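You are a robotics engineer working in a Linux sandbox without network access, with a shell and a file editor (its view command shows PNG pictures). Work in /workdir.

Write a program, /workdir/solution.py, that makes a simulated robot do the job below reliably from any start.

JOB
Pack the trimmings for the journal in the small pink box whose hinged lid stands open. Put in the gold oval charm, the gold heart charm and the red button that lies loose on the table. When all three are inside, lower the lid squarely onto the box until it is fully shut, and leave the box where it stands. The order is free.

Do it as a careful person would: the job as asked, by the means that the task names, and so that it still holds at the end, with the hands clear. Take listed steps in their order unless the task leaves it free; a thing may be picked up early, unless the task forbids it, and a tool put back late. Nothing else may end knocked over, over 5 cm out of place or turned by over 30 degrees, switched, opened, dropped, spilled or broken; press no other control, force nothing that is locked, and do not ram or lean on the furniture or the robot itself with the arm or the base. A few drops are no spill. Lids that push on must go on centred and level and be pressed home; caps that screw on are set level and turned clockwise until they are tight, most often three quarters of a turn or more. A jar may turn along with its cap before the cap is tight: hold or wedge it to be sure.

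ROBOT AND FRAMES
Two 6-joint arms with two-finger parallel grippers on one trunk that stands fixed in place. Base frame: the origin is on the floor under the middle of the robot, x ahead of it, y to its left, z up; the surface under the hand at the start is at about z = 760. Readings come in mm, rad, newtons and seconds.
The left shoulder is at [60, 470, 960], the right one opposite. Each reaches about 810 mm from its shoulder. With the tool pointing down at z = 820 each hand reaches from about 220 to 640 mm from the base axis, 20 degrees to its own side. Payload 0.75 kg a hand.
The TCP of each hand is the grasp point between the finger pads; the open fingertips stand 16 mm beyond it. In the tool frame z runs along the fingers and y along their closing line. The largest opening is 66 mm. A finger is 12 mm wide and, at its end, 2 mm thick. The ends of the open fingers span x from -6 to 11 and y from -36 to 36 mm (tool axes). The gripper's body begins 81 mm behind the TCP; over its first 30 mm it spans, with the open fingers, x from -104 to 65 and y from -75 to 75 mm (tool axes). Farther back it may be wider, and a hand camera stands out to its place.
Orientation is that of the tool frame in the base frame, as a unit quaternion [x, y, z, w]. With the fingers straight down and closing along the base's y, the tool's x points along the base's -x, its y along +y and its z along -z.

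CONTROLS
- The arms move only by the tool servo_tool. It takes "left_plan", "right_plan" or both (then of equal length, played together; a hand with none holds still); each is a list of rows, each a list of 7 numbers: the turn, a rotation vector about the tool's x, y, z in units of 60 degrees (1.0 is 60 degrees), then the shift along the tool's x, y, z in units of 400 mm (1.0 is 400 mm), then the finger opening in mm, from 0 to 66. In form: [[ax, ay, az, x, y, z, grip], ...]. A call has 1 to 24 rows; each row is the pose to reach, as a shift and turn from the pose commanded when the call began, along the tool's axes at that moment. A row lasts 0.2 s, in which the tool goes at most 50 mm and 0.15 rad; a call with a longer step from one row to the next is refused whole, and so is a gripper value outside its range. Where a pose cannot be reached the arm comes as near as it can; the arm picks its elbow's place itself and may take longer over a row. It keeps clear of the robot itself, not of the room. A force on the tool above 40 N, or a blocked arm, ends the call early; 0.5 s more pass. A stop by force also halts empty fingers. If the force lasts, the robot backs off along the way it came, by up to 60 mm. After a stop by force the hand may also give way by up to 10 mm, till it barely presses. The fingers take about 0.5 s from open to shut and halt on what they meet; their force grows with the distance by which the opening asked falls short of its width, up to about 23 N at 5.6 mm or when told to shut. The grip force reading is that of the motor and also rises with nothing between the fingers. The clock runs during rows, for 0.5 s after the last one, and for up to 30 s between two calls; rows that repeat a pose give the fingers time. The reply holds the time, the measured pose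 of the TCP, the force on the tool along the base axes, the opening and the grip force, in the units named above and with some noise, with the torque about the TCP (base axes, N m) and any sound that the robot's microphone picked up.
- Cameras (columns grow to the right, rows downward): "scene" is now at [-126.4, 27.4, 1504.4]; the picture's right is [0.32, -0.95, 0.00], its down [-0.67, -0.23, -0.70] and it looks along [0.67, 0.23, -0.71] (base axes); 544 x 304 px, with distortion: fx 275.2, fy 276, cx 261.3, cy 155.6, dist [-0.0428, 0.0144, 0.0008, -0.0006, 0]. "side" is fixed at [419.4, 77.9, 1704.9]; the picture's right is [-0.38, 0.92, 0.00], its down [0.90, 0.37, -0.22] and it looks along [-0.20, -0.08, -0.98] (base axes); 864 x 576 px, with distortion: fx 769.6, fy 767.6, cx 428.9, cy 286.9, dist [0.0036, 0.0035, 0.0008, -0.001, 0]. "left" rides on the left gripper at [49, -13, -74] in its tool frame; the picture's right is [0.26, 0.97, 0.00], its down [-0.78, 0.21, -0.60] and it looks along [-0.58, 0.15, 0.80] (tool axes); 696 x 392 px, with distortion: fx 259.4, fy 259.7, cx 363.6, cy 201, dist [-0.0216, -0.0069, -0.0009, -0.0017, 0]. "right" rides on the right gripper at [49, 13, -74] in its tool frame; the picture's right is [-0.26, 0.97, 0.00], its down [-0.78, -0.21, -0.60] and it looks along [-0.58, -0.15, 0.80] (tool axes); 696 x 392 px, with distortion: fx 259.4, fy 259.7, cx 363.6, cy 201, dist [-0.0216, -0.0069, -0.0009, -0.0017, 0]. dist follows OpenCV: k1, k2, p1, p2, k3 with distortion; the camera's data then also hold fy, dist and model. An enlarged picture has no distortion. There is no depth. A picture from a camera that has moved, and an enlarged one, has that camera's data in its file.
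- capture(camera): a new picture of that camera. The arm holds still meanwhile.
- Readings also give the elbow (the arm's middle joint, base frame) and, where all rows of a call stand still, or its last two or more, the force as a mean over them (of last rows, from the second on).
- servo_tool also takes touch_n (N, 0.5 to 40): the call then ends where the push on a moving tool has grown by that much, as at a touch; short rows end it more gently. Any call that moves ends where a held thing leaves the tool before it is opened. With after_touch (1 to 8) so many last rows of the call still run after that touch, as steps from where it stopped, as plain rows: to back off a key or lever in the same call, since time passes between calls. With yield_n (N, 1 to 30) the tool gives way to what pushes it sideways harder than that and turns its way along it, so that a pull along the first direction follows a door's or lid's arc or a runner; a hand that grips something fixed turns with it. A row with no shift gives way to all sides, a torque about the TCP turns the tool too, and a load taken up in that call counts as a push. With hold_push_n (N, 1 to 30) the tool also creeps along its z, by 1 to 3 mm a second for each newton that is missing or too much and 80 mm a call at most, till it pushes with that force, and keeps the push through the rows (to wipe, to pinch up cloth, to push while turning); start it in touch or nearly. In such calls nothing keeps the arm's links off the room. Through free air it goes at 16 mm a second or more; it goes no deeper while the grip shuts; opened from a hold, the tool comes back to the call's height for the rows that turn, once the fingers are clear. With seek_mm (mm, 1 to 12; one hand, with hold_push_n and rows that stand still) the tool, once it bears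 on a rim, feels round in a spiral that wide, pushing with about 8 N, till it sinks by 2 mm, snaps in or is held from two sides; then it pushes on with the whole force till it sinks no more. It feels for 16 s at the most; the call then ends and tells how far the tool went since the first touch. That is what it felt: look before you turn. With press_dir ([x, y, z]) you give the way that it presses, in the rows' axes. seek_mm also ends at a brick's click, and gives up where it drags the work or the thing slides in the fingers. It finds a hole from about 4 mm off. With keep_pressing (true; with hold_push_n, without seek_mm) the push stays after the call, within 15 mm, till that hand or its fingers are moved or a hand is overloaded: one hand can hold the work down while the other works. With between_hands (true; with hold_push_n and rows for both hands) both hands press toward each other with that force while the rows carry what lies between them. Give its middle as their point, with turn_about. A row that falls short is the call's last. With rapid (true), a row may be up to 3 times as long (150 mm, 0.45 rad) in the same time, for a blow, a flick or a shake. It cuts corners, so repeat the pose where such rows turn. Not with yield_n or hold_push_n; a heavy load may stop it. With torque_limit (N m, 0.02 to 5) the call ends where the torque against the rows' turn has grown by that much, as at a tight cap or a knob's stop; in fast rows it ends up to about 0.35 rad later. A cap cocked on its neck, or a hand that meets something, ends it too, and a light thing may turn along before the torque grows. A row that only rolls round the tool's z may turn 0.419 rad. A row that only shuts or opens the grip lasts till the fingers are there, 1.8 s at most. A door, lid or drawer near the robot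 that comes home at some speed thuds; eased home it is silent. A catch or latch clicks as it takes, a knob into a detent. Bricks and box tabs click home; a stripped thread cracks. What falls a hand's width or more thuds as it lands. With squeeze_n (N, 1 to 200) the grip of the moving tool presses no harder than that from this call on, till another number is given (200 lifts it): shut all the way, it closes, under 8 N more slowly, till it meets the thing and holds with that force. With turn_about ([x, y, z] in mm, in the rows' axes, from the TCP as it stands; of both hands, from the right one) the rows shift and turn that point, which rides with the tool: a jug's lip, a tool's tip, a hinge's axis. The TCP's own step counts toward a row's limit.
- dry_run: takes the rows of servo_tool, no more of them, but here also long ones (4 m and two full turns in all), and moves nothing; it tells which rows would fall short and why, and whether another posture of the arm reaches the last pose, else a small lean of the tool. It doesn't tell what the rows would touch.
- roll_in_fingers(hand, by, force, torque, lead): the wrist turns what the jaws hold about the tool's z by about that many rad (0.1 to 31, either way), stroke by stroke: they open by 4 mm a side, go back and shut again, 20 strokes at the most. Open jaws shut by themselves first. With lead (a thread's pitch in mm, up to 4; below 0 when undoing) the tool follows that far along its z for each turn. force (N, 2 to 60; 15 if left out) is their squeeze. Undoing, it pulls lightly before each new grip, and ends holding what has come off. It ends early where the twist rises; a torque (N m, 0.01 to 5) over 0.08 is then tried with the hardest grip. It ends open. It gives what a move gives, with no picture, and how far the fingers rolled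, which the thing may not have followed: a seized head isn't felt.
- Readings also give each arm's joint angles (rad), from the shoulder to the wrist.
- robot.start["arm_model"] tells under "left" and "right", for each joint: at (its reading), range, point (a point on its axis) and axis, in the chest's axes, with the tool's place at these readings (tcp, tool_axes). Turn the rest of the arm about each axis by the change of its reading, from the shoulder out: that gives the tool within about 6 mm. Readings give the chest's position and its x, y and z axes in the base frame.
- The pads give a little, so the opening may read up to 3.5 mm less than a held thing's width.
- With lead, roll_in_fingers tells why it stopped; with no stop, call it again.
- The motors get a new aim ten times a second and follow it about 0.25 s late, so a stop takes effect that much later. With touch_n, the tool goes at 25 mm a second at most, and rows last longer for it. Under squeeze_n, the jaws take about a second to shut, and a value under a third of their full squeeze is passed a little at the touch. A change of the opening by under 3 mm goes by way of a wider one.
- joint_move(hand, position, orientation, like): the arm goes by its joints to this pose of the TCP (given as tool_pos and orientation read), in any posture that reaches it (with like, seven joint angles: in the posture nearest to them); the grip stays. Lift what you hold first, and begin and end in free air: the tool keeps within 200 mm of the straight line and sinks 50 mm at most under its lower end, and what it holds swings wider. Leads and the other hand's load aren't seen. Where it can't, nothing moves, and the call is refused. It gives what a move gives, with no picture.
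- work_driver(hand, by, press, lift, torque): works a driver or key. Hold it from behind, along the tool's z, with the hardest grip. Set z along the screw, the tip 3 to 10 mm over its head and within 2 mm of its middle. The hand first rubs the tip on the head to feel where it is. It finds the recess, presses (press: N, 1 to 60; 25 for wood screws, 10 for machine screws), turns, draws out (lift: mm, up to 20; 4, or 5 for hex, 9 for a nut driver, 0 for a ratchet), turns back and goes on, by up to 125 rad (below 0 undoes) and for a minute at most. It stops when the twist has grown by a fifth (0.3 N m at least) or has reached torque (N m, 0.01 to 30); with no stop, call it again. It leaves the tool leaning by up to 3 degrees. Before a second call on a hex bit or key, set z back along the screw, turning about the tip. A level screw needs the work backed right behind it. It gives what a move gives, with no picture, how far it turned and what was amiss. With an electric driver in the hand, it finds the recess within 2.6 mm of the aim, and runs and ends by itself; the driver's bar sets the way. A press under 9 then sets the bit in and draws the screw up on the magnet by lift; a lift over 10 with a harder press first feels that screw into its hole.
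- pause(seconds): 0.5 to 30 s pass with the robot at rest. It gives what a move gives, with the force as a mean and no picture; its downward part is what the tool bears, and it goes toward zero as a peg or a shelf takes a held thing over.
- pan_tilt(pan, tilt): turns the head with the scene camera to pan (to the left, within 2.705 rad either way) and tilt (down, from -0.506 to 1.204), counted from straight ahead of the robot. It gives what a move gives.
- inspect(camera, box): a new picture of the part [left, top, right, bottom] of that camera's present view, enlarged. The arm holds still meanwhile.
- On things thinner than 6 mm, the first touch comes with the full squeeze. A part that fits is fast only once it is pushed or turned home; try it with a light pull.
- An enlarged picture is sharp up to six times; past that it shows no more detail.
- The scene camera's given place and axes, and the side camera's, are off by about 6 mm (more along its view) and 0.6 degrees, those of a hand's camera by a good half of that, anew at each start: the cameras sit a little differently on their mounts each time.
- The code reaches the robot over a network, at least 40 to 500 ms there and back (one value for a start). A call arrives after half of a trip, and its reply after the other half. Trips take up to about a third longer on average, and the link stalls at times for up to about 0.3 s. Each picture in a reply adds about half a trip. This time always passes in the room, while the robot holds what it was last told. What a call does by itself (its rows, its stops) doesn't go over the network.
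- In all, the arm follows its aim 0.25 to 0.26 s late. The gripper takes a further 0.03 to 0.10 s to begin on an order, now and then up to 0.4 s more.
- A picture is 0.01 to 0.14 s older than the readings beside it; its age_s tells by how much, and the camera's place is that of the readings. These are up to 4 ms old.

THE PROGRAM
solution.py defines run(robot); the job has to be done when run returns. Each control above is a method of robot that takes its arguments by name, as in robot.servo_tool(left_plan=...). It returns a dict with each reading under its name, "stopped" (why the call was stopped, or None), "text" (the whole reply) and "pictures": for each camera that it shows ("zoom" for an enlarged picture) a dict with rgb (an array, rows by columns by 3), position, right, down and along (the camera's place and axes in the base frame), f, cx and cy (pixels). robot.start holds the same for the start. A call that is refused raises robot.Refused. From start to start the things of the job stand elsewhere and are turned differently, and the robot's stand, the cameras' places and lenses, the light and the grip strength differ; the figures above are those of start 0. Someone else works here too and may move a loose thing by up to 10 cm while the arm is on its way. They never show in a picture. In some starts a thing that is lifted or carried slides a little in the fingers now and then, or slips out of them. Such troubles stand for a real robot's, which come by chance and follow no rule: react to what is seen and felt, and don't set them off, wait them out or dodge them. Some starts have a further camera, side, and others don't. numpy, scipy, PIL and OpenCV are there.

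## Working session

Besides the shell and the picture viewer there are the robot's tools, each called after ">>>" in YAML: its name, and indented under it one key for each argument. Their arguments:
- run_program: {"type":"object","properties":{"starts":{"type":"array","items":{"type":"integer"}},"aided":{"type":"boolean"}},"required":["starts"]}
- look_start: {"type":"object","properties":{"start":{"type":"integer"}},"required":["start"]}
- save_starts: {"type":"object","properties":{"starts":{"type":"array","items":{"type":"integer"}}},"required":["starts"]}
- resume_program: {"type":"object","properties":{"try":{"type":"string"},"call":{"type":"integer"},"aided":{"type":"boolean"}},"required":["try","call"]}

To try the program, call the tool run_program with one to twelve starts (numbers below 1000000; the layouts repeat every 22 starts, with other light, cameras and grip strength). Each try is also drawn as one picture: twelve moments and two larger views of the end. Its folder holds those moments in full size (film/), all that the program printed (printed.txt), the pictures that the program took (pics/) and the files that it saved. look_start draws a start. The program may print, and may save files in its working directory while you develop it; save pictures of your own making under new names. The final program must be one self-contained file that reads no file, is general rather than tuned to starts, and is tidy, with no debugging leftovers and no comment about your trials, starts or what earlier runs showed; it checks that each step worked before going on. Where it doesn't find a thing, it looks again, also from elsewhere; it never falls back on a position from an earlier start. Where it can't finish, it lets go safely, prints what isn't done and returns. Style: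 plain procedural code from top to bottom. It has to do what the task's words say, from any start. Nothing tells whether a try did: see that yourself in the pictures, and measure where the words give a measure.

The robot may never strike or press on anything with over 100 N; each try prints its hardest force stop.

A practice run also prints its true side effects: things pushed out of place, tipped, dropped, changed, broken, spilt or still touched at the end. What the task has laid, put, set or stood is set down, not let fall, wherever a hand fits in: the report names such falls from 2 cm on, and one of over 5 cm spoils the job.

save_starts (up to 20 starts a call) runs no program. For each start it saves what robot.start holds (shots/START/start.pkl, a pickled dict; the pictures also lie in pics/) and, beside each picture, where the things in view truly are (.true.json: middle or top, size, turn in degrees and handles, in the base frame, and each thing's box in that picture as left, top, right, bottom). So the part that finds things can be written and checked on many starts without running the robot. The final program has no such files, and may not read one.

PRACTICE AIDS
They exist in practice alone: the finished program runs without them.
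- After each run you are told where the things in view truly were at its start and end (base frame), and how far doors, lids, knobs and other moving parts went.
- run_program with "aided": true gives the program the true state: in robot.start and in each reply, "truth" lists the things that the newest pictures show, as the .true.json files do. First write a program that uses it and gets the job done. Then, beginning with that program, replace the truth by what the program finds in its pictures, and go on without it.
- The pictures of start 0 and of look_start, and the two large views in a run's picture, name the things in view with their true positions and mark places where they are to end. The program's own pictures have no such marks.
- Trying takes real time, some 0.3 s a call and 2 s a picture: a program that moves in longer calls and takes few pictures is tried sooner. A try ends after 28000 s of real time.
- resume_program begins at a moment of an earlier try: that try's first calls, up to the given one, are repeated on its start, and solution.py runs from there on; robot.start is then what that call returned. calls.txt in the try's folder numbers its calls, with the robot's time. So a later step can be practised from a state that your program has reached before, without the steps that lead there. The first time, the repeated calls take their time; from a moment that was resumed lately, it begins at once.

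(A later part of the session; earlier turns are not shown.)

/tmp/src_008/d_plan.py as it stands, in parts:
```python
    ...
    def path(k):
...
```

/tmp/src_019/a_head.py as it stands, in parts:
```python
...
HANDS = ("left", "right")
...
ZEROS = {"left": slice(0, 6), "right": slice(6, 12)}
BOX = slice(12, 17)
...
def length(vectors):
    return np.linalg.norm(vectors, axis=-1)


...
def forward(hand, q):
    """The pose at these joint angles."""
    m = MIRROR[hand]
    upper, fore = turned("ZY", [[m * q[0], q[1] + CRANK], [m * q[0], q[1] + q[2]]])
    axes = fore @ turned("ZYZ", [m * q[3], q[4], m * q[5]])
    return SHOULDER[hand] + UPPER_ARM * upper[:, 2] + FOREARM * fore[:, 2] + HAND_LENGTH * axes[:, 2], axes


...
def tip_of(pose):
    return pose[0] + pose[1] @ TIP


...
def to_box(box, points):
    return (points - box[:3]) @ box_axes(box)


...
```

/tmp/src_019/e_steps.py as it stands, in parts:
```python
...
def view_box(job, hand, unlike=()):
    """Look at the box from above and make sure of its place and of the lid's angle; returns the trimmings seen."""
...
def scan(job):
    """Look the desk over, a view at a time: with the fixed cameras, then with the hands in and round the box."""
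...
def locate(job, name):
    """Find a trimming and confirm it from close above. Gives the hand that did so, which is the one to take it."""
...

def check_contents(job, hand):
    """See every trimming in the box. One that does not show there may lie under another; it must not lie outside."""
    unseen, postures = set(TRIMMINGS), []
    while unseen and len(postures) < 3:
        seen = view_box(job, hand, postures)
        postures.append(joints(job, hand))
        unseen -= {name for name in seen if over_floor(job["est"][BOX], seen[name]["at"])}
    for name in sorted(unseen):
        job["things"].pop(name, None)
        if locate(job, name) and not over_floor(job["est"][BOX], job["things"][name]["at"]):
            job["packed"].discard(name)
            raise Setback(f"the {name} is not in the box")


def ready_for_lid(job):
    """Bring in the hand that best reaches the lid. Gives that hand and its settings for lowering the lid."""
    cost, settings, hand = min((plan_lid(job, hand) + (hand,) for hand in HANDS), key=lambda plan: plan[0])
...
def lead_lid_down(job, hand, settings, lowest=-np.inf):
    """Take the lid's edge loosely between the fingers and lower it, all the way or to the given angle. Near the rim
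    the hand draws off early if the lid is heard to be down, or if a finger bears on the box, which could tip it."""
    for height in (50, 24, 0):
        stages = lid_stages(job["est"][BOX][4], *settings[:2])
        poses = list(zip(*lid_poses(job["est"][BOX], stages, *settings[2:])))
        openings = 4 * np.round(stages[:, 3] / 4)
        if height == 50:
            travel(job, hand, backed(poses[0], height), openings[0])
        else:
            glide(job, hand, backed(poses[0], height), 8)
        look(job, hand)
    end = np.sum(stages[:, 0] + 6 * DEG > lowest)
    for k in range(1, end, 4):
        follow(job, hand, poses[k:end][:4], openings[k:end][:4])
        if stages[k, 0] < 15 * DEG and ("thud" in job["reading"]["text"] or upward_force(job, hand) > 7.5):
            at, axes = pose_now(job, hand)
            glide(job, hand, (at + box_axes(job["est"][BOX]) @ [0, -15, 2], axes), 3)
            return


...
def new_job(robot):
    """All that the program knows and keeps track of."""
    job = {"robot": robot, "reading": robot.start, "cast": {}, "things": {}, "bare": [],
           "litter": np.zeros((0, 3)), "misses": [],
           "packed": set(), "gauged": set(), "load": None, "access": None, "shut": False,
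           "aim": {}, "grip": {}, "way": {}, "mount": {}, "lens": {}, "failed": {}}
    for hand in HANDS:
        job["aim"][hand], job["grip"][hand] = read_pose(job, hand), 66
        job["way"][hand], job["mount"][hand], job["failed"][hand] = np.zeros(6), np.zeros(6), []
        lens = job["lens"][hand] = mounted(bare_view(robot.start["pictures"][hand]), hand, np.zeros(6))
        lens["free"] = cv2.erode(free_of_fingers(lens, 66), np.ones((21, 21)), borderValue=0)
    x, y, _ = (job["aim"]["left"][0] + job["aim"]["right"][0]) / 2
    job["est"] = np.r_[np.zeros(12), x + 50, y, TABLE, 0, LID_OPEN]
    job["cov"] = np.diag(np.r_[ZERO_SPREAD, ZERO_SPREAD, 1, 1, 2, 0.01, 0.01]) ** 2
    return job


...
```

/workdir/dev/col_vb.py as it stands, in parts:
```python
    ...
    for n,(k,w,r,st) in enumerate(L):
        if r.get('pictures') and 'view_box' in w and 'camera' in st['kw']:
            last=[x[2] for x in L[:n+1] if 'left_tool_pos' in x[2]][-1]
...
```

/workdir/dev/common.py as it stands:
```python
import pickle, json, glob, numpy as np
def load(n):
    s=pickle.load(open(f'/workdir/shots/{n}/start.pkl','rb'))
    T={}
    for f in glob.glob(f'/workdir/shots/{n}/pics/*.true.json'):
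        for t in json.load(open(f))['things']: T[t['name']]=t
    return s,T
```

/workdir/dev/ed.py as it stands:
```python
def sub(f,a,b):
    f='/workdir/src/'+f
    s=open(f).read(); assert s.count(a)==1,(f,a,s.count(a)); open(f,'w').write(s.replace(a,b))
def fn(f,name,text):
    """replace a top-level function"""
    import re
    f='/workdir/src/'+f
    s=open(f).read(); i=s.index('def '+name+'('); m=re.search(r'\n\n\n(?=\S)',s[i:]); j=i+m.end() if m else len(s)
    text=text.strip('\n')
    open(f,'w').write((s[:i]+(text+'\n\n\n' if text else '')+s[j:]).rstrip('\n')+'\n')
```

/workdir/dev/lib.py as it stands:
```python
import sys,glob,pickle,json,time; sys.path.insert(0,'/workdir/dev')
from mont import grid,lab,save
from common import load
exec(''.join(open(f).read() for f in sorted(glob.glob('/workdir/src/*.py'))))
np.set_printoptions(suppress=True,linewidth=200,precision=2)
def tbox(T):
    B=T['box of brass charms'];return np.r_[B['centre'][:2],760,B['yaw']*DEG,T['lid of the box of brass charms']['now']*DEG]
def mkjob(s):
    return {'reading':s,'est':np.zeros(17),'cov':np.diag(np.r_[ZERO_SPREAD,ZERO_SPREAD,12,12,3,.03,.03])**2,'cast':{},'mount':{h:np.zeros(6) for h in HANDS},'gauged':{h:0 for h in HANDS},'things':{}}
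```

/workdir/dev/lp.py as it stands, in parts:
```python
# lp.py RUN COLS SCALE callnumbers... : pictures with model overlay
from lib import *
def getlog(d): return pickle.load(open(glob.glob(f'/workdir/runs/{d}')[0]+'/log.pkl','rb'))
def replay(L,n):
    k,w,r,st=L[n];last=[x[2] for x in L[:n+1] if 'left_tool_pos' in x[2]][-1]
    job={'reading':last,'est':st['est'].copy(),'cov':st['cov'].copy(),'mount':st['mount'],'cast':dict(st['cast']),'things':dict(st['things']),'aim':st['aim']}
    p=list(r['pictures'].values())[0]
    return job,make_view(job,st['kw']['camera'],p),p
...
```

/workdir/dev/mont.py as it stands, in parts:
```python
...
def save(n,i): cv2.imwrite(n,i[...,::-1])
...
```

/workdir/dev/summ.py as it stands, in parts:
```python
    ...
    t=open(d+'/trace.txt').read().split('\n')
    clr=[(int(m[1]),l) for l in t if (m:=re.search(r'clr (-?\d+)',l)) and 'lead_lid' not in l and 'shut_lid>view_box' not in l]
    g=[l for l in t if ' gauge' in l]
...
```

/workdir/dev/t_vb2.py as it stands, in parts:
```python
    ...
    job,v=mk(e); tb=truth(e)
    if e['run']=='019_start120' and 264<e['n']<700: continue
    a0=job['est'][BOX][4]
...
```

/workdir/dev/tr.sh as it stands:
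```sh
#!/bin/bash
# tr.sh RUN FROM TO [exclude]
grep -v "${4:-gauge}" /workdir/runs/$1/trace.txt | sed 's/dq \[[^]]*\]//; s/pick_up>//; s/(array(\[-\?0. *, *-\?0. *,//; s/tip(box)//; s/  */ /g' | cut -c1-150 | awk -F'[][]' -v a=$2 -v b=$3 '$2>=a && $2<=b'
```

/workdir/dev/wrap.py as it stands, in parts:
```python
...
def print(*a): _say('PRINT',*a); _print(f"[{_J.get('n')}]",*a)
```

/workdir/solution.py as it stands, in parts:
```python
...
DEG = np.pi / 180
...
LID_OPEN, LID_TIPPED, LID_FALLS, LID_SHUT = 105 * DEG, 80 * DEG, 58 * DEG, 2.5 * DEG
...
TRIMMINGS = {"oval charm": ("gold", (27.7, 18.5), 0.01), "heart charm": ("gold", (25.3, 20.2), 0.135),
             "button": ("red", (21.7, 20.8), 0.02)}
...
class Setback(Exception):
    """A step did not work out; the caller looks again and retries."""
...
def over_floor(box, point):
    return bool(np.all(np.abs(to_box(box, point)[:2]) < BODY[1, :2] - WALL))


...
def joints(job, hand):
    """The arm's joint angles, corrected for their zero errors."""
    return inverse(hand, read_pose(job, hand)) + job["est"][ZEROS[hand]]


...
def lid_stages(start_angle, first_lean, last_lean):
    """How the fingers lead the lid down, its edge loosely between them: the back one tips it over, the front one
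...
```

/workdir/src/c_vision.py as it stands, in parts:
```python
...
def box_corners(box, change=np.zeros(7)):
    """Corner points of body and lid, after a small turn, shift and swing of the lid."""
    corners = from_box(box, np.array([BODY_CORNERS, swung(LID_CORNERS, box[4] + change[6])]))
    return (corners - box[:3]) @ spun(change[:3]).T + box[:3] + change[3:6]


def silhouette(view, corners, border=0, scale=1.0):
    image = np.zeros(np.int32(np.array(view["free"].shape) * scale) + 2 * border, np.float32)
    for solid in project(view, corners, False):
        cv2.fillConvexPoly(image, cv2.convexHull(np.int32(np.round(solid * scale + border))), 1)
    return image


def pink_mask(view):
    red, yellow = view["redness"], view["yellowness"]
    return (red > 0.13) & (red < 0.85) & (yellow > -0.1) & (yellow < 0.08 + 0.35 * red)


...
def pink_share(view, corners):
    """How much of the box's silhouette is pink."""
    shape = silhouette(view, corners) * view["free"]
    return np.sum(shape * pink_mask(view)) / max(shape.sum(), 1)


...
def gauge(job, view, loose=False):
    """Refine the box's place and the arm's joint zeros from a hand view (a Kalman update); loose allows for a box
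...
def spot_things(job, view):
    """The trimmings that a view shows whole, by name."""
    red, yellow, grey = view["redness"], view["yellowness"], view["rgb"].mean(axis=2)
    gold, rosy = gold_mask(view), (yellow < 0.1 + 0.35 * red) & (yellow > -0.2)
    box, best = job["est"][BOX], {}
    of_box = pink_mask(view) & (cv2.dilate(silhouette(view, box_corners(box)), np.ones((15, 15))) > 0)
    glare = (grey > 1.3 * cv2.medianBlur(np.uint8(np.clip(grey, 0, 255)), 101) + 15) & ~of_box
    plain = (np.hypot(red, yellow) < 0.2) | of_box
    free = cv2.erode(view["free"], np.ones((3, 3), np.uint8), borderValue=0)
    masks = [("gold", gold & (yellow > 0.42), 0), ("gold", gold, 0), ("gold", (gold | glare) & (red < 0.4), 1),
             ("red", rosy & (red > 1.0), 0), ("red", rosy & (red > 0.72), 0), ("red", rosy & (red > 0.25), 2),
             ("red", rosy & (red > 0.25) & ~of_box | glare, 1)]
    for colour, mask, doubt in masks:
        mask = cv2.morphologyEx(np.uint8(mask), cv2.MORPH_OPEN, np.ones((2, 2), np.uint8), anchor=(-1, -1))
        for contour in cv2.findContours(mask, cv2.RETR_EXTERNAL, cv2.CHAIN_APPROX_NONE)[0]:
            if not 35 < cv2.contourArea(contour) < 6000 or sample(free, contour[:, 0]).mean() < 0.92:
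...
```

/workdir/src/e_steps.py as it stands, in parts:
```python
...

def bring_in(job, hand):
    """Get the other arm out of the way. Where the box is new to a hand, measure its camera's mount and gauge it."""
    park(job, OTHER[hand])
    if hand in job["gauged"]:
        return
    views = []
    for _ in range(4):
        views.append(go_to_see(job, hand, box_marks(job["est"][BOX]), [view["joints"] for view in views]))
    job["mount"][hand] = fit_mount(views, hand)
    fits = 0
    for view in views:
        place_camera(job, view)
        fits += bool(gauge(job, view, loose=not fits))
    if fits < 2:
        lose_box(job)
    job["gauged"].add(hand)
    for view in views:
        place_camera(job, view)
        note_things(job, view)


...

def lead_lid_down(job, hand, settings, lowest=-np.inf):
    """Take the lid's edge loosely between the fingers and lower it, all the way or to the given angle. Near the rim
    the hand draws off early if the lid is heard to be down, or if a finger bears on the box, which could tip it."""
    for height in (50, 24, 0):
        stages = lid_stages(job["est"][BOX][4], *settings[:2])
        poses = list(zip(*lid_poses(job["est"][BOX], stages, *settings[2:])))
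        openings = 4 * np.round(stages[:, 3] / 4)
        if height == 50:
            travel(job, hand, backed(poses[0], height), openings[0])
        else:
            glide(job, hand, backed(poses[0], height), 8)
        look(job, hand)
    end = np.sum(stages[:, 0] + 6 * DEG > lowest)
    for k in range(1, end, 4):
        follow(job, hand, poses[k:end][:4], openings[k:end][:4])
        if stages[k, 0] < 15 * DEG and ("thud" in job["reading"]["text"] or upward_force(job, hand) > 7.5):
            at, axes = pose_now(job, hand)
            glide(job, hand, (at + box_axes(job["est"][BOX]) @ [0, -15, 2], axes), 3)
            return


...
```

View /workdir/dev/m.png

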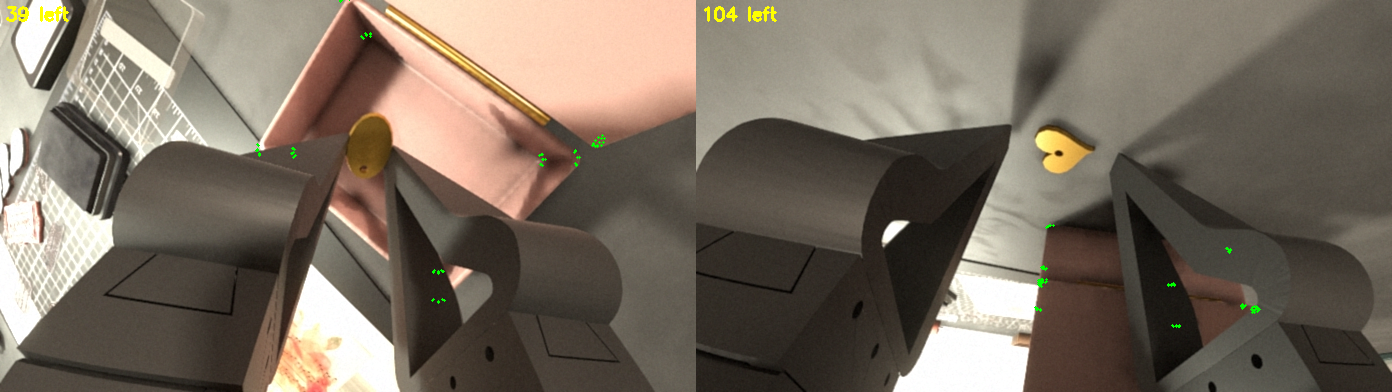

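```bash
cd /workdir && cat > /tmp/t.py <<'E'
import sys; sys.path.insert(0,'/workdir/dev')
import lib
from lp import *
L=getlog('019_start120'); job,v,p=replay(L,39)
rec=[]
_f=lib.fit_edges
def fe(locate,found,normals,x,prior,noise):
    r=_f(locate,found,normals,x,prior,noise); rec.append((found,r[2])); return r
lib.fit_edges=fe
_g=lib.find_edges
rec2=[]
def ge(s,px,n,reach,ratio):
    r=_g(s,px,n,reach,ratio); rec2.append((px,r)); return r
lib.find_edges=ge
print(gauge(job,v), pink_share(v,box_corners(job['est'][BOX])))
im=cv2.resize(p['rgb'],None,fx=2,fy=2)
for q in rec2[-1][0]: cv2.circle(im,tuple(np.int32(np.clip(q*2,-5000,5000))),2,(0,0,255),-1)
for q,m in zip(*rec[-1]): cv2.circle(im,tuple(np.int32(q*2)),2,(0,255,0) if abs(m)<1.2 else (255,0,0),-1)
save('/workdir/dev/m.png',im)
print(v['rgb'][60,650],v['rgb'][110,680],job['cast'])
E
python /tmp/t.py
```

```text
True 0.7552026
[243.43 206.5  200.62] [163.77 123.59 115.03] {'scene': array([1.08, 1.  , 0.9 ], dtype=float32), 'left': array([1.04, 1.  , 0.89], dtype=float32)}
```

View /workdir/dev/m.png

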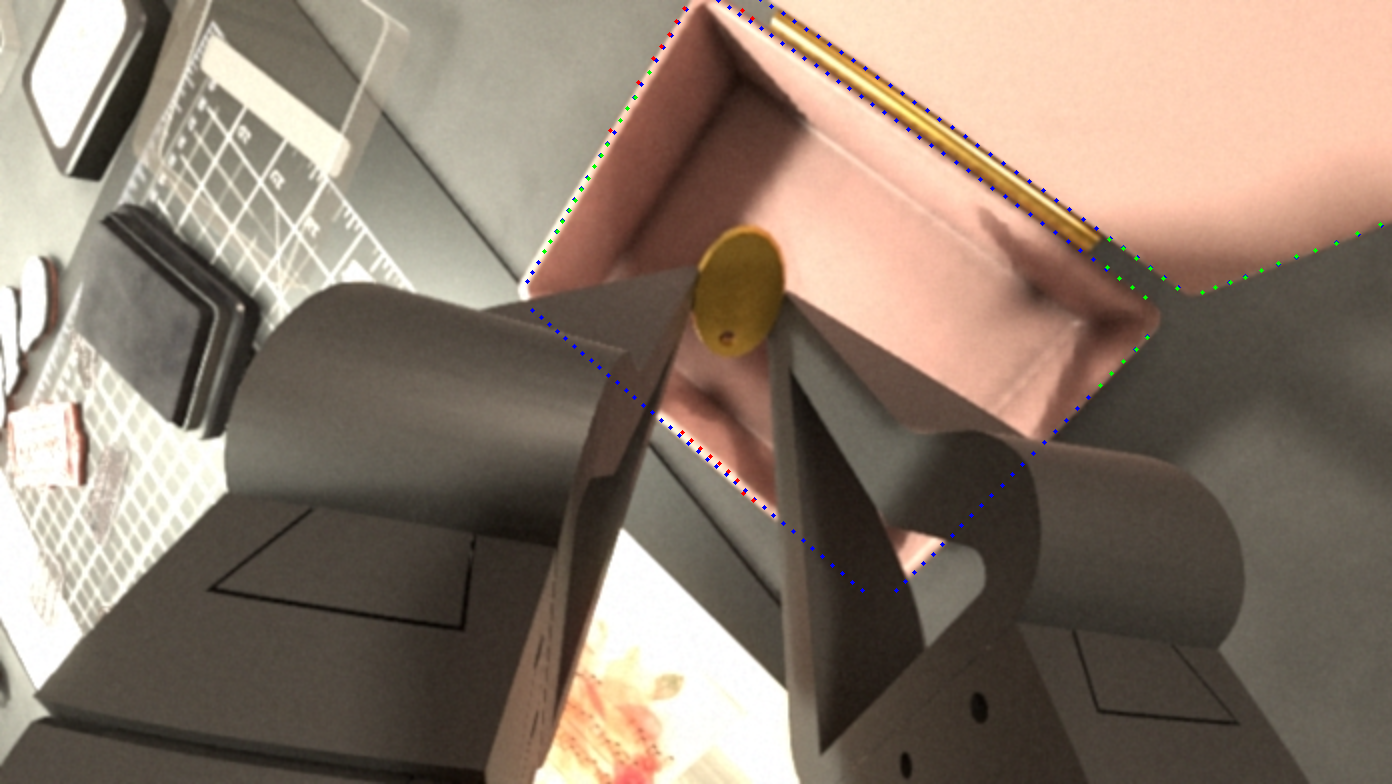

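```bash
cd /workdir && cat > dev/t_g.py <<'E'
import lib
from lp import *
shares=[]
_f=lib.fit_box
def fb(*a):
    r=_f(*a); shares.append(r[2]); return r
lib.fit_box=fb
for d in sorted(glob.glob('/workdir/runs/'+sys.argv[1]+'*')):
    L=pickle.load(open(d+'/log.pkl','rb')); out=[];S=[]
    for n,(k,w,r,st) in enumerate(L[:-1]):
        if r.get('pictures') and st['kw'].get('camera') in HANDS and 'bring_in' not in w and 'view_box' not in w and 'scan' not in w:
            job,v,p=replay(L,n); ok=gauge(job,v); new=L[n+1][3]['est']
            h=v['camera']
            tip=lambda e: to_box(e[BOX],tip_of(forward(h,v['joints']+e[ZEROS[h]])))
            dd=length(tip(job['est'])-tip(new))
            if ok: S.append(shares[-1])
            if ok is False or dd>1.0: out.append((n,ok,shares[-1] and round(float(shares[-1]),2),round(float(dd),1)))
    print(d[-8:],len(S),np.round(np.mean(S),2),np.round(min(S),2),out)
E
python dev/t_g.py 019
```

```text
Traceback (most recent call last):
  File "/workdir/dev/t_g.py", line 11, in <module>
    if r.get('pictures') and st['kw'].get('camera') in HANDS and 'bring_in' not in w and 'view_box' not in w and 'scan' not in w:
                             ~~^^^^^^
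KeyError: 'kw'
```

```bash
cd /workdir && for s in 114 116 121 131 115 117; do echo == $s; grep "plan_lid" runs/019_start$s/trace.txt | tail -2 | tr '\n' ' '; echo; grep "lead_lid_down\|thud" runs/019_start$s/trace.txt | tail -9 | sed 's/dq \[[^]]*\]//; s/shut_lid>//; s/tip(box)//; s/  */ /g; s/lead_lid_down//' | cut -c1-130; done
```

```text
== 114
[261]    plan_lid left 8.6 [ 0. 10. 30.  0.  0.] [261]    plan_lid right 3.1 [  0.  25. -30.   0. -18.] 
[355]  r 4 [-17.4 -13.2 65.4] err [0.4 0.5 1.3] F [-19.4, -18.3, 3.2] g 64.0 clr 13 lid 15.0
[356]  r 4 [-17.4 -14.7 61.7] err [0.3 0.5 1.3] F [-7.4, -7.4, 4.5] g 64.0 clr 9 lid 11.9
[357]  r 4 [-17.5 -16.7 58.9] err [1.1 0. 1.6] F [0.0, -0.1, 4.4] g 64.0 clr 7 lid 8.9
[358]  r 4 [-17.2 -17.6 55.6] err [1.4 0.2 1.5] F [-21.3, -20.6, 2.3] g 64.0 clr 5 lid 5.9
[359]  r 4 [-16.4 -18.4 52.9] err [2.5 0.5 2. ] F [5.3, 5.2, 3.6] g 64.0 clr 4 lid 3.5
[360]  r 4 [-18.6 -16.9 49.2] err [ 0.2 -0.7 1.5] F [0.2, -1.7, 3.6] g 64.0 clr 2 lid 0.8
[361] TEXT None thud t: 539.1
[361]  r 4 [-16.1 -17.5 46.9] err [1.7 1.3 2.5] F [-5.8, -6.3, 4.2] g 64.0 clr 3 lid -0.0
[362] >glide r 6 [-17.4 -27.4 46.9] err [-5.1 1.4 -2. ] F [-23.0, -20.5, 2.0] g 64.0 clr 13 lid -0.0
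== 116
[121]    plan_lid left 8.9 [ 0. 15. 40.  0. 36.] [121]    plan_lid right 4.0 [  0.  20. -30. 180. -18.] 
[204]  r 4 [-17.7 -2.2 76.3] err [-0.8 0.6 -0.3] F [-20.8, -14.1, 0.9] g 64.1 clr 27 lid 27.7
[205]  r 4 [-17.5 -12.9 61.9] err [1.3 0.4 0.3] F [-23.1, -15.6, 2.1] g 64.1 clr 13 lid 15.4
[206]  r 4 [-16.3 -15.5 62.7] err [2.8 1.5 4.6] F [-11.4, -8.2, 3.5] g 64.1 clr 14 lid 13.0
[207]  r 4 [-18.8 -15. 56.9] err [ 0.9 -0.9 1.5] F [-12.9, -10.0, 3.7] g 64.1 clr 8 lid 8.9
[208]  r 4 [-17.4 -15.2 51.3] err [ 0.4 0.6 -1.4] F [-20.9, -16.5, 2.5] g 64.1 clr 3 lid 4.7
[209]  r 4 [-18.1 -15.5 47.1] err [ 0.4 -0. -2.8] F [0.6, 0.2, 3.0] g 64.1 clr 2 lid 0.9
[210] TEXT None thud t: 329.5
[210]  r 4 [-17.6 -18.1 48.6] err [3.1 0.1 1.5] F [-22.5, -16.0, 3.4] g 64.1 clr 5 lid -0.0
[211] >glide r 6 [-17.7 -30.4 51.4] err [-2.6 0.3 0.8] F [-25.4, -17.5, 1.8] g 64.1 clr 17 lid -0.0
== 121
[150]    plan_lid left 4.9 [ 0. 20. 40.  0. 18.] [150]    plan_lid right 0.0 [ 0. 25.  0.  0.  0.] 
[166]  r 4 [ 1.7 -6.4 79.3] err [2.6 1.1 2.4] F [-14.7, -14.8, 2.2] g 64.4 clr 30 lid 25.2
[167]  r 4 [ -0.3 -14.7 60.6] err [ 1.7 -0.7 -1.1] F [-14.5, -13.7, 2.8] g 64.4 clr 11 lid 12.3
[168]  r 4 [ -0.1 -16. 58.9] err [ 1.5 -0.5 0.9] F [-2.6, -1.7, 4.5] g 64.4 clr 10 lid 10.2
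[169]  r 4 [ 0.5 -16. 55.2] err [0.5 0.4 0.3] F [-0.7, -1.9, 4.2] g 64.4 clr 7 lid 7.9
[170]  r 4 [ -0.7 -15.6 49.3] err [-0.9 -0.6 -2.4] F [-5.6, -5.3, 3.8] g 64.4 clr 2 lid 4.1
[171]  r 4 [ 4. -18.3 51.1] err [2.8 3.4 2.6] F [2.3, 2.1, 2.5] g 64.4 clr 5 lid 1.6
[172] TEXT None thud t: 306.0
[172]  r 4 [ 0.5 -15.9 45.9] err [-0.2 0.5 0.7] F [-3.4, -2.7, 4.0] g 64.4 clr 2 lid -0.0
[173] >glide r 6 [ 0.1 -32.1 48.4] err [ 1.1 -0.7 0.4] F [-17.3, -16.1, 1.6] g 64.4 clr 19 lid -0.0
== 131
[228]    plan_lid left 1.3 [ 0. 25. 20.  0.  0.] [228]    plan_lid right inf [  0.  10. -40.   0. -36.] 
[243]  l 4 [ 0.2 7.5 100. ] err [0. 0.2 0.2] F [24.0, -12.8, -3.2] g 47.7 clr 32 lid 45.3
[244]  l 4 [-1.3 3.8 92.5] err [ 2.8 -0.7 1.4] F [-19.4, 11.5, 0.8] g 64.3 clr 27 lid 35.8
[245]  l 4 [ 0.2 -5. 79.5] err [0.4 0.4 0.9] F [-20.3, 11.3, 1.3] g 64.3 clr 28 lid 25.8
[246]  l 4 [ -1.5 -14.7 62.7] err [ 1.7 -1.1 -0.6] F [-5.1, 2.9, 3.1] g 64.3 clr 12 lid 12.8
[247]  l 4 [ -1.6 -15.8 62.2] err [ 1.4 -1.3 2.6] F [-9.9, 4.8, 2.6] g 64.3 clr 11 lid 10.4
[248]  l 4 [ -1.1 -19.3 58.4] err [ 3.5 -0.2 1.9] F [-21.3, 11.0, 3.0] g 64.3 clr 9 lid 5.0
[249] TEXT None thud t: 417.9
[249]  l 4 [ 0.3 -18. 54.6] err [1.2 0.6 1.3] F [-18.9, 11.9, 3.6] g 64.3 clr 6 lid -0.0
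[250] >glide l 6 [ 0.6 -32.2 57.3] err [-0.8 0.1 0.7] F [-24.7, 13.3, 1.5] g 64.3 clr 19 lid -0.0
== 115
[133]    plan_lid left 3.2 [ 0. 20. 30.  0. 18.] [133]    plan_lid right 2.4 [  0.  25. -30. 180.   0.] 
[155]  r 4 [ 1.9 -17.6 56.9] err [ 2.4 1.6 -0.4] F [-16.6, -14.0, 2.5] g 64.4 clr 7 lid 7.9
[156]  r 4 [ 1.5 -18.2 54.8] err [2.2 1.2 0.7] F [-8.5, -7.6, 3.1] g 64.4 clr 5 lid 5.0
[157]  r 4 [ 0.3 -17.7 52.6] err [1.6 0. 1.7] F [-0.1, -1.1, 4.4] g 64.4 clr 4 lid 3.3
[158]  r 4 [ -0.7 -15.8 47.8] err [-0.3 -0.8 0.2] F [0.1, -0.6, 4.7] g 64.4 clr 1 lid 0.2
[159]  r 4 [ 0.8 -14.8 44.1] err [-1.4 0.8 -0.3] F [-15.4, -14.4, 3.0] g 64.4 clr 0 lid -0.0
[160]  r 4 [ 0.7 -16.7 40.9] err [ 0.3 0.6 -0.2] F [-14.3, -13.2, 4.4] g 64.4 clr 2 lid -0.0
[161]  r 4 [ 0.2 -17.7 39.1] err [ 1.2 -0. 1.3] F [3.6, 3.2, 4.1] g 64.4 clr 3 lid -0.0
[162]  r 4 [ 0.5 -19.6 37.8] err [-0.4 0.4 0.5] F [-15.4, -12.2, 2.0] g 64.4 clr 5 lid -0.0
[163]  r 4 [ 0.4 -28.6 36.4] err [-0.2 0.3 0.5] F [-18.9, -15.1, 3.1] g 64.4 clr 14 lid -0.0
== 117
[127]    plan_lid left 0.2 [  0.  25. -10.   0.   0.] [127]    plan_lid right 5.5 [ 30.  25.   0. 180.   0.] 
[149]  l 4 [ -1.4 -15. 53.6] err [-0.5 1.2 -2.6] F [-4.9, 12.1, 3.3] g 64.0 clr 4 lid 6.1
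[150]  l 4 [ 0.9 -16.8 53.9] err [ 1.2 -0.7 0.9] F [-7.0, 17.1, 3.2] g 64.0 clr 5 lid 4.1
[151]  l 4 [ 0.7 -17.8 49.7] err [ 0.6 -1.5 -0.1] F [-7.0, 16.4, 3.5] g 64.0 clr 4 lid 0.3
[152]  l 4 [ -0.1 -18.1 48.4] err [-0.3 -1.6 1.8] F [-0.7, 0.2, 3.8] g 64.0 clr 4 lid -0.0
[153]  l 4 [ -0.5 -15.9 44. ] err [0.2 0.8 0.7] F [-0.7, 0.0, 4.6] g 64.0 clr 2 lid -0.0
[154]  l 4 [ -0.8 -16.9 39.8] err [-0.3 0.2 -0.2] F [-0.9, 2.5, 5.3] g 64.0 clr 3 lid -0.0
[155]  l 4 [ 0.4 -17.6 37.3] err [ 0.6 -0.9 0.6] F [-6.3, 16.0, 4.2] g 64.0 clr 4 lid -0.0
[156]  l 4 [ 0.4 -20. 38.3] err [1. 0.1 2.1] F [-7.4, 20.3, 3.1] g 64.0 clr 6 lid -0.0
[157]  l 4 [ -0.1 -29.9 36.5] err [ 0.1 -0.6 1.7] F [-7.3, 20.2, 2.6] g 64.0 clr 16 lid -0.0
```

```bash
cd /workdir && sed -i "s/st\['kw'\].get('camera')/st.get('kw',{}).get('camera')/" dev/t_g.py && python dev/t_g.py 019
```

```text
start109 18 0.96 0.83 []
start112 23 0.98 0.92 []
start113 20 0.97 0.88 []
start114 27 0.99 0.9 [(162, False, 0.44, 10.3)]
start115 17 0.96 0.6 [(19, True, 0.6, 2.8)]
start116 13 0.95 0.79 []
start117 16 0.98 0.92 []
start118 28 0.95 0.77 []
start119 20 0.95 0.77 []
start120 31 0.86 0.67 [(39, True, 0.67, 1.7)]
start121 13 0.95 0.81 []
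start131 18 0.98 0.93 []
```

```bash
cd /workdir && dev/tr.sh 019_start114 150 172 zzz | cut -c1-150; python dev/lp.py 019_start114 2 1 162 164;  cp dev/m.png dev/m1.png && python dev/lp.py 019_start115 2 1 19 21 && python -c "
import cv2,numpy as np
a,b=cv2.imread('dev/m1.png'),cv2.imread('dev/m.png')
w=max(a.shape[1],b.shape[1]); P=lambda x: np.pad(x,((0,0),(0,w-x.shape[1]),(0,0)))
cv2.imwrite('dev/m.png',np.vstack([P(a),P(b)]))"
```

```text
[150] gauge {} True share 1.0 [445.8 84.3 760.1 60.1 105.8] [ 0.2 -0.2 0.3 -0.5 0.1 -0.4]
[150] seen right
[151] put_down>glide r 1 [-143.6 -0.4 18.6] err [-0.2 0.2 -0.7] F [-11.8, -15.2, 2.3] g 22.2 clr 45 lid 105.0
[152] put_down>glide r 3 [-142.7 -1.1 8.2] err [0.9 0.6 2.9] F [2.9, 4.1, 6.3] g 22.2 clr 44 lid 105.0
[153] put_down>glide r 2 [-142.9 -1.2 -0. ] err [0.9 0.3 3.7] F [-7.9, -9.0, 9.6] g 21.8 clr 43 lid 105.0
[154] put_down r (31,) [-142.7 -1.5 0.1] F [4.4, 5.5, 0.7] g 31.2 0.1
[155] put_down>rise>glide r 5 [-143.2 -0.9 71. ] err [-0.4 0.1 1. ] F [-2.3, -3.1, -7.7] g 31.2 clr 57 lid 105.0
[156] put_down r (66,) [-142.5 -1.1 73.9] F [-3.6, -3.6, -7.0] g 65.9 0.0
[157] gauge {} True share 0.98 [446. 84.2 760.2 59.7 105.5] [ 0.2 -0.2 0.4 -0.5 0. -0.4]
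[157] seen right hear [378.7 -36. ] [25.1 19.6] m0.3;
[157] plan_pick left 2.8 5 41.0 {} litter 0
[157] plan_pick right 0.4 0 41.0 {} litter 0
[158] locate>bring_in>park>rise>glide r 7 [-143.4 -1.9 167. ] err [-0.1 -0.4 -3. ] F [-1.4, -2.4, -9.2] g 65.9 clr 93 lid 105.0
[159] locate>bring_in>park r 16 [-538.2 -176.3 263. ] err [ 2.1 0.6 -1.6] F [14.3, 1.3, 6.1] g 65.9 clr 221 lid 105.0
[161] locate>go_to_see>travel l 19 [-103.4 19.8 167.2] err [-1.9 -0.7 1.7] F [-8.7, 9.6, -0.9] g 65.5 clr 70 lid 105.0
[162] gauge {} False share 0.44 [446. 84.2 760.2 59.7 105.5] [ 0.5 -0.1 0.6 -4.7 0.5 0.8]
[162] gauge {'loose': True} True share 1.0 [447.5 93.5 760.2 60.7 105.5] [ 0.7 -0.1 0.6 -4.7 0.5 0.8]
[162] seen left butt [ 332.4 -169.1] [21.5 20.8] m0.0; hear [383.7 -27.8] [25.6 20.2] m0.0;
[162] plan_pick left 2.3 5 41.0 {} litter 0
[163] travel l 5 [-125.5 2.1 149.9] err [ 2.3 1.5 -0.1] F [-19.5, 28.4, -7.3] g 40.6 clr 87 lid 105.0
[164] travel>glide l 6 [-133.1 -2.1 74.5] err [ 2.2 -0.2 4.4] F [4.1, -3.6, 5.4] g 40.6 clr 40 lid 105.0
[165] gauge {} True share 1.0 [448.1 92.7 760.3 60.4 105.5] [ 0.7 -0.1 0.6 -4.7 0.5 0.8]
[165] seen left hear [383.4 -28.7] [25.5 20.1] m0.1;
[166] glide l 6 [-137.7 -1. 27.4] err [-0.5 0.1 -0.8] F [4.6, -4.6, 6.1] g 40.6 clr 29 lid 105.0
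[167] gauge {} True share 1.0 [448.8 92.7 760.5 60.2 105.5] [ 0.8 -0.3 0.8 -4.7 0.4 0.8]
[167] seen left hear [382.6 -28.7] [25.6 20.2] m0.1;
[168] pinch_up>home_in>glide l 3 [-139.2 -3.2 7.4] err [ 1.8 -0.1 -0.7] F [-18.4, 27.2, 2.0] g 40.6 clr 29 lid 105.0
[169] gauge {} None share None [448.8 92.7 760.5 60.2 105.5] [ 0.8 -0.3 0.8 -4.7 0.4 0.8]
[169] seen left hear [382.4 -28.5] [25.5 20. ] m0.7;
[170] pinch_up>home_in>glide l 1 [-139.4 -1.2 2.7] err [ 0.3 -0.2 -0.4] F [11.1, -16.6, -6.4] g 40.6 clr 27 lid 105.0
[171] pinch_up>touch_down l -3.]),) [-139.7 -1.5 2.9] F [10.7, -14.2, -4.6] g 40.6 0.1
[172] pinch_up>touch_down l -3.]),) [-140.4 -2.1 2.7] F [14.2, -19.6, -3.5] g 40.6 0.0
```

View /workdir/dev/m.png

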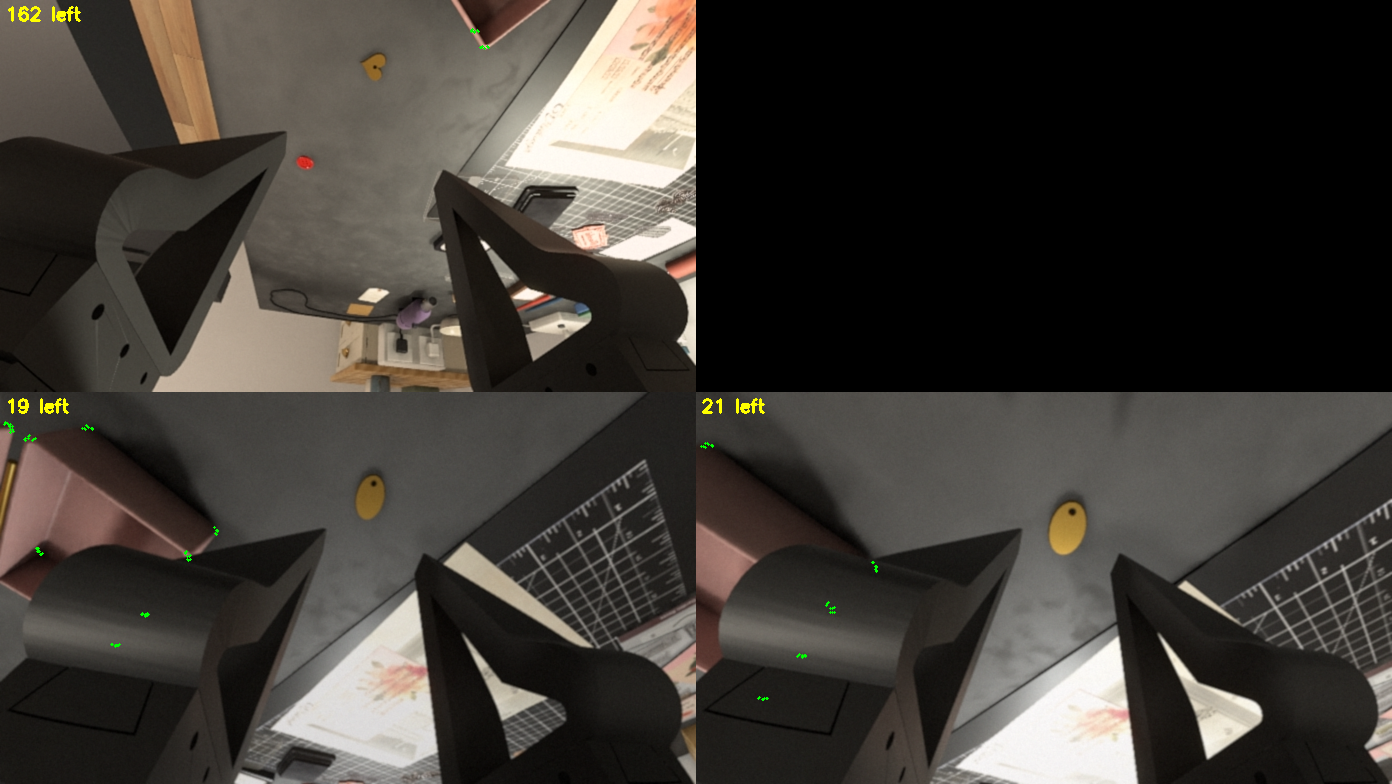

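```bash
cd /workdir && cat > /tmp/p3.py <<'E'
import sys; sys.path.insert(0,'/workdir/dev')
from ed import *
V='c_vision.py';S='e_steps.py'
sub(V,'''    of_box = pink_mask(view) & (cv2.dilate(silhouette(view, box_corners(box)), np.ones((15, 15))) > 0)
''','''    at_box = cv2.dilate(silhouette(view, box_corners(box)), np.ones((15, 15))) > 0
    of_box = pink_mask(view) & at_box
''')
sub(V,'plain = (np.hypot(red, yellow) < 0.2) | of_box','plain = (np.hypot(red, yellow) < 0.2) | of_box | gold & at_box')
fn(S,'check_contents','''def check_contents(job, hand):
    """See every trimming in the box. One that does not show there may lie under another; it must not lie outside."""
    unseen, postures = set(TRIMMINGS), []
    while unseen and len(postures) < 3:
        seen = view_box(job, hand, postures)
        postures.append(joints(job, hand))
        unseen -= {name for name in seen if over_floor(job["est"][BOX], seen[name]["at"])}
    job["things"] = {name: thing for name, thing in job["things"].items() if name not in unseen}
    for _ in scan(job):
        if unseen <= set(job["things"]):
            break
    for name in sorted(unseen & set(job["things"])):
        if locate(job, name) and not over_floor(job["est"][BOX], job["things"][name]["at"]):
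            job["packed"].discard(name)
            raise Setback(f"the {name} is not in the box")
''')
sub(S,'''    for height in (50, 24, 0):
        stages =''','''    for height in (50, 24, 0):
        if job["est"][BOX][4] < LID_FALLS:
            raise Setback("the lid no longer stands open")
        stages =''')
sub(S,'''    job = {"robot": robot, "reading": robot.start, "cast": {}, "things": {}, "bare": [],
           "litter": np.zeros((0, 3)), "misses": [],
           "packed": set(), "gauged": set(), "load": None, "access": None, "shut": False,
           "aim": {}, "grip": {}, "way": {}, "mount": {}, "lens": {}, "failed": {}}
''','''    job = {"robot": robot, "reading": robot.start,
           "aim": {}, "grip": {}, "way": {},  # per hand: commanded pose and opening, each joint's last direction
           "cast": {}, "mount": {}, "lens": {},  # per camera: colour cast, mount error, view from the tool
           "gauged": set(), "access": None,  # the hands that have measured the box, their costs of getting into it
           "things": {}, "bare": [], "litter": np.zeros((0, 3)),  # trimmings seen, free and cluttered places
           "failed": {}, "misses": [],  # postures and places at which something went wrong
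           "load": None, "packed": set(), "shut": False}
''')
E
python /tmp/p3.py; cat dev/build.sh; dev/build.sh; python -m pyflakes solution.py 2>&1 | head; awk 'length>120' solution.py; ls dev/*.py | tr '\n' ' '
python - <<'E'
import sys; sys.path.insert(0,'/workdir/dev')
from lib import *
m=0
for a in range(58,116):
  for f in (0,15,30):
    for l in range(10,36,5):
        o=4*np.round(lid_stages(a*DEG,f*DEG,l*DEG)[:,3]/4); 
        if o.max()>64: print(a,f,l,o.max())
E
```

```text
#!/bin/bash
# build.sh [extra dev files...]; no args = final
cd /workdir
python - "$@" <<'P'
import sys,glob
s='\n\n'.join(open(f).read() for f in sorted(glob.glob('src/*.py')))
for f in sys.argv[1:]: s+=open('dev/'+f+'.py').read()
open('solution.py','w').write(s); compile(s,'solution.py','exec'); print(s.count('\n'),'lines')
P
1492 lines
python3.13: No module named pyflakes
dev/col_vb.py dev/common.py dev/ed.py dev/err.py dev/err2.py dev/fing.py dev/geo.py dev/gp.py dev/kin.py dev/lag.py dev/lib.py dev/lp.py dev/mont.py dev/moves.py dev/mp.py dev/p1.py dev/p2.py dev/p3.py dev/pinch.py dev/probe_lib.py dev/res.py dev/summ.py dev/t2.py dev/t3.py dev/t_carry.py dev/t_cov.py dev/t_false.py dev/t_find.py dev/t_g.py dev/t_lit.py dev/t_mount.py dev/t_plan.py dev/t_shape.py dev/t_vb.py dev/t_vb2.py dev/tilt.py dev/truth.py dev/v1.py dev/v2.py dev/wrap.py dev/x.py 
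```

```bash
cd /workdir && cat dev/wrap.py; cat dev/summ.py
```

```text
# ================= DEV WRAPPER
import copy as _cp, pickle as _pk, traceback as _tb, sys as _sys, time as _time
_LOG=[]; _TXT=[]; _J={}
np.set_printoptions(suppress=True,linewidth=220,precision=1)
def _say(*a): _TXT.append(f"[{_J.get('n',0)}] "+' '.join(str(x) for x in a))
def _where(): return '>'.join(f.name for f in _tb.extract_stack() if f.name in globals() and not f.name.startswith('_') and f.name not in('run','work_on','command','follow','main'))
class _Rob:
    def __init__(s,r): s.r=r; s.start=r.start; s.Refused=r.Refused
    def __getattr__(s,k):
        def call(**kw):
            r=getattr(s.r,k)(**kw); _J['n']=_J.get('n',0)+1; job=_J['job']
            if r.get('truth'): _J['T'].update({t['name']:t for t in r['truth']})
            _LOG.append((k,_where(),r,{'est':job['est'].copy(),'cov':job['cov'].copy(),'mount':dict(job['mount']),'aim':dict(job['aim']),'cast':dict(job['cast']),'things':dict(job['things']),'kw':kw,'n':_J['n'],'more':_cp.deepcopy({k:v for k,v in job.items() if k not in ('robot','reading','lens','est','cov','mount','aim','cast','things')})}))
            if r.get('stopped') or 'reach' in r['text'] or 'heard' in r: _say('TEXT',r.get('stopped'),r.get('heard'),r['text'][:120].split('\n')[0])
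            return r
        return call
def _spy(name,after):
    f=globals()[name]
    def g(*a,**k):
        t=_time.time(); r=f(*a,**k); _J['dt']=_time.time()-t; after(r,*a,**k); return r
    globals()[name]=g
def _lean(a): return round(np.degrees(np.arccos(np.clip(-a[2,2],-1,1))))
def _a_follow(r,job,hand,poses,grips=None):
    p=pose_now(job,hand);R=job['reading']
    _say(_where(),hand[0],len(poses),'tip(box)',to_box(job['est'][BOX],tip_of(p)),'err',tip_of(p)-tip_of(poses[-1]),'dq',(joints(job,hand)-inverse(hand,poses[-1]))*1000,'F',R[hand+'_force'],'g',R[hand+'_grip_width'],'clr %.0f'%clearance(job['est'][BOX],p,gripper_points(round(R[hand+'_grip_width']))),('lid %s'%_J['T'].get('lid of the box of brass charms',{}).get('now')) if _J['T'] else '')
def _a_small(r,job,hand,*a):
    p=pose_now(job,hand);R=job['reading']
    _say(_where(),hand[0],a,'tip(box)',to_box(job['est'][BOX],tip_of(p)),'F',R[hand+'_force'],'g',R[hand+'_grip_width'],R[hand+'_finger_force'])
_spy('follow',_a_follow);_spy('nudge',_a_small);_spy('set_grip',_a_small)
_spy('new_job',lambda r,*a:_J.update(job=r))
_spy('fit_box',lambda r,*a,**k:_J.update(share=r[2]))
_spy('gauge',lambda r,job,view,**k:_say('   gauge',k,r,'share',_J['share'] and round(_J['share'],2),job['est'][BOX]*[1,1,1,57.3,57.3],job['est'][ZEROS[view['camera']]]*57.3))
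_spy('search_box',lambda r,*a:_say('   search_box %.2f'%r[0],r[1]*[1,1,1,57.3,57.3],'%.1fs'%_J['dt']))
_spy('spot_things',lambda r,job,view:_say('   seen',view['camera'],*[f"{n[:4]} {t['at'][:2]} {t['sizes']} m{t['misfit']:.1f};" for n,t in r.items()]))
_spy('plan_pick',lambda r,job,hand,*a,**k:_say('   plan_pick',hand,'%.1f'%r[0],_lean(r[1]),r[2],k,'litter',litter_near(job,a[0]['at'],30)) if 'relay' not in _where() and 'plan_slide' not in _where() else 0)
_spy('tipping_cost',lambda r,*a:_say('   tipping_cost','%.1f'%r,'%.1fs'%_J['dt']))
_spy('plan_slide',lambda r,*a:_say('   plan_slide','%.1f'%r[0],_lean(r[1]),r[3],'%.1fs'%_J['dt']))
_spy('plan_drop',lambda r,job,hand,*a:_say('   plan_drop',hand,'%.1f'%r[0],_lean(r[1][1]),to_box(job['est'][BOX],tip_of(r[1])),'%.1fs'%_J['dt']))
_spy('plan_carry',lambda r,*a:_say('   plan_carry',len(r),'%.1fs'%_J['dt']))
_spy('plan_lid',lambda r,job,hand:_say('   plan_lid',hand,'%.1f'%r[0],r[1]*[57.3,57.3,57.3,57.3,1]))
_run=run
def run(robot):
    _J['T']={t['name']:t for t in robot.start.get('truth') or []}
    _LOG.append(('start','',robot.start,{}))
    try: _run(_Rob(robot))
    finally:
        _pk.dump(_LOG,open('log.pkl','wb')); open('trace.txt','w').write('\n'.join(_TXT)+'\n')
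_print=print
def print(*a): _say('PRINT',*a); _print(f"[{_J.get('n')}]",*a)
import sys,glob,re
for d in sorted(glob.glob(f'/workdir/runs/{sys.argv[1]}*')):
    t=open(d+'/trace.txt').read().split('\n')
    clr=[(int(m[1]),l) for l in t if (m:=re.search(r'clr (-?\d+)',l)) and 'lead_lid' not in l and 'shut_lid>view_box' not in l]
    g=[l for l in t if ' gauge' in l]
    c=min(clr)
    print(d.split('_')[-1],'search',[l.split()[2] for l in t if 'search_box' in l],'gauge F',[l.split()[0] for l in g if '} False' in l],'minclr',c[0],' '.join(c[1].split()[:2]),'sounds',[(l.split()[0],l.split()[3]) for l in t if 'TEXT' in l],'lid',re.findall(r'(-?[\d.]+) *\] \[',g[-1]),'scan',sum('scan' in l for l in t),'highcarry',sum('plan_carry 0' in l for l in t))
```

```bash
cd /workdir && dev/build.sh wrap && rm -f runs/00*/log.pkl runs/01[0-2]*/log.pkl; df -h /workdir | tail -1
```

```text
1543 lines
/dev/vda        252G  5.6G   76G   7% /
```

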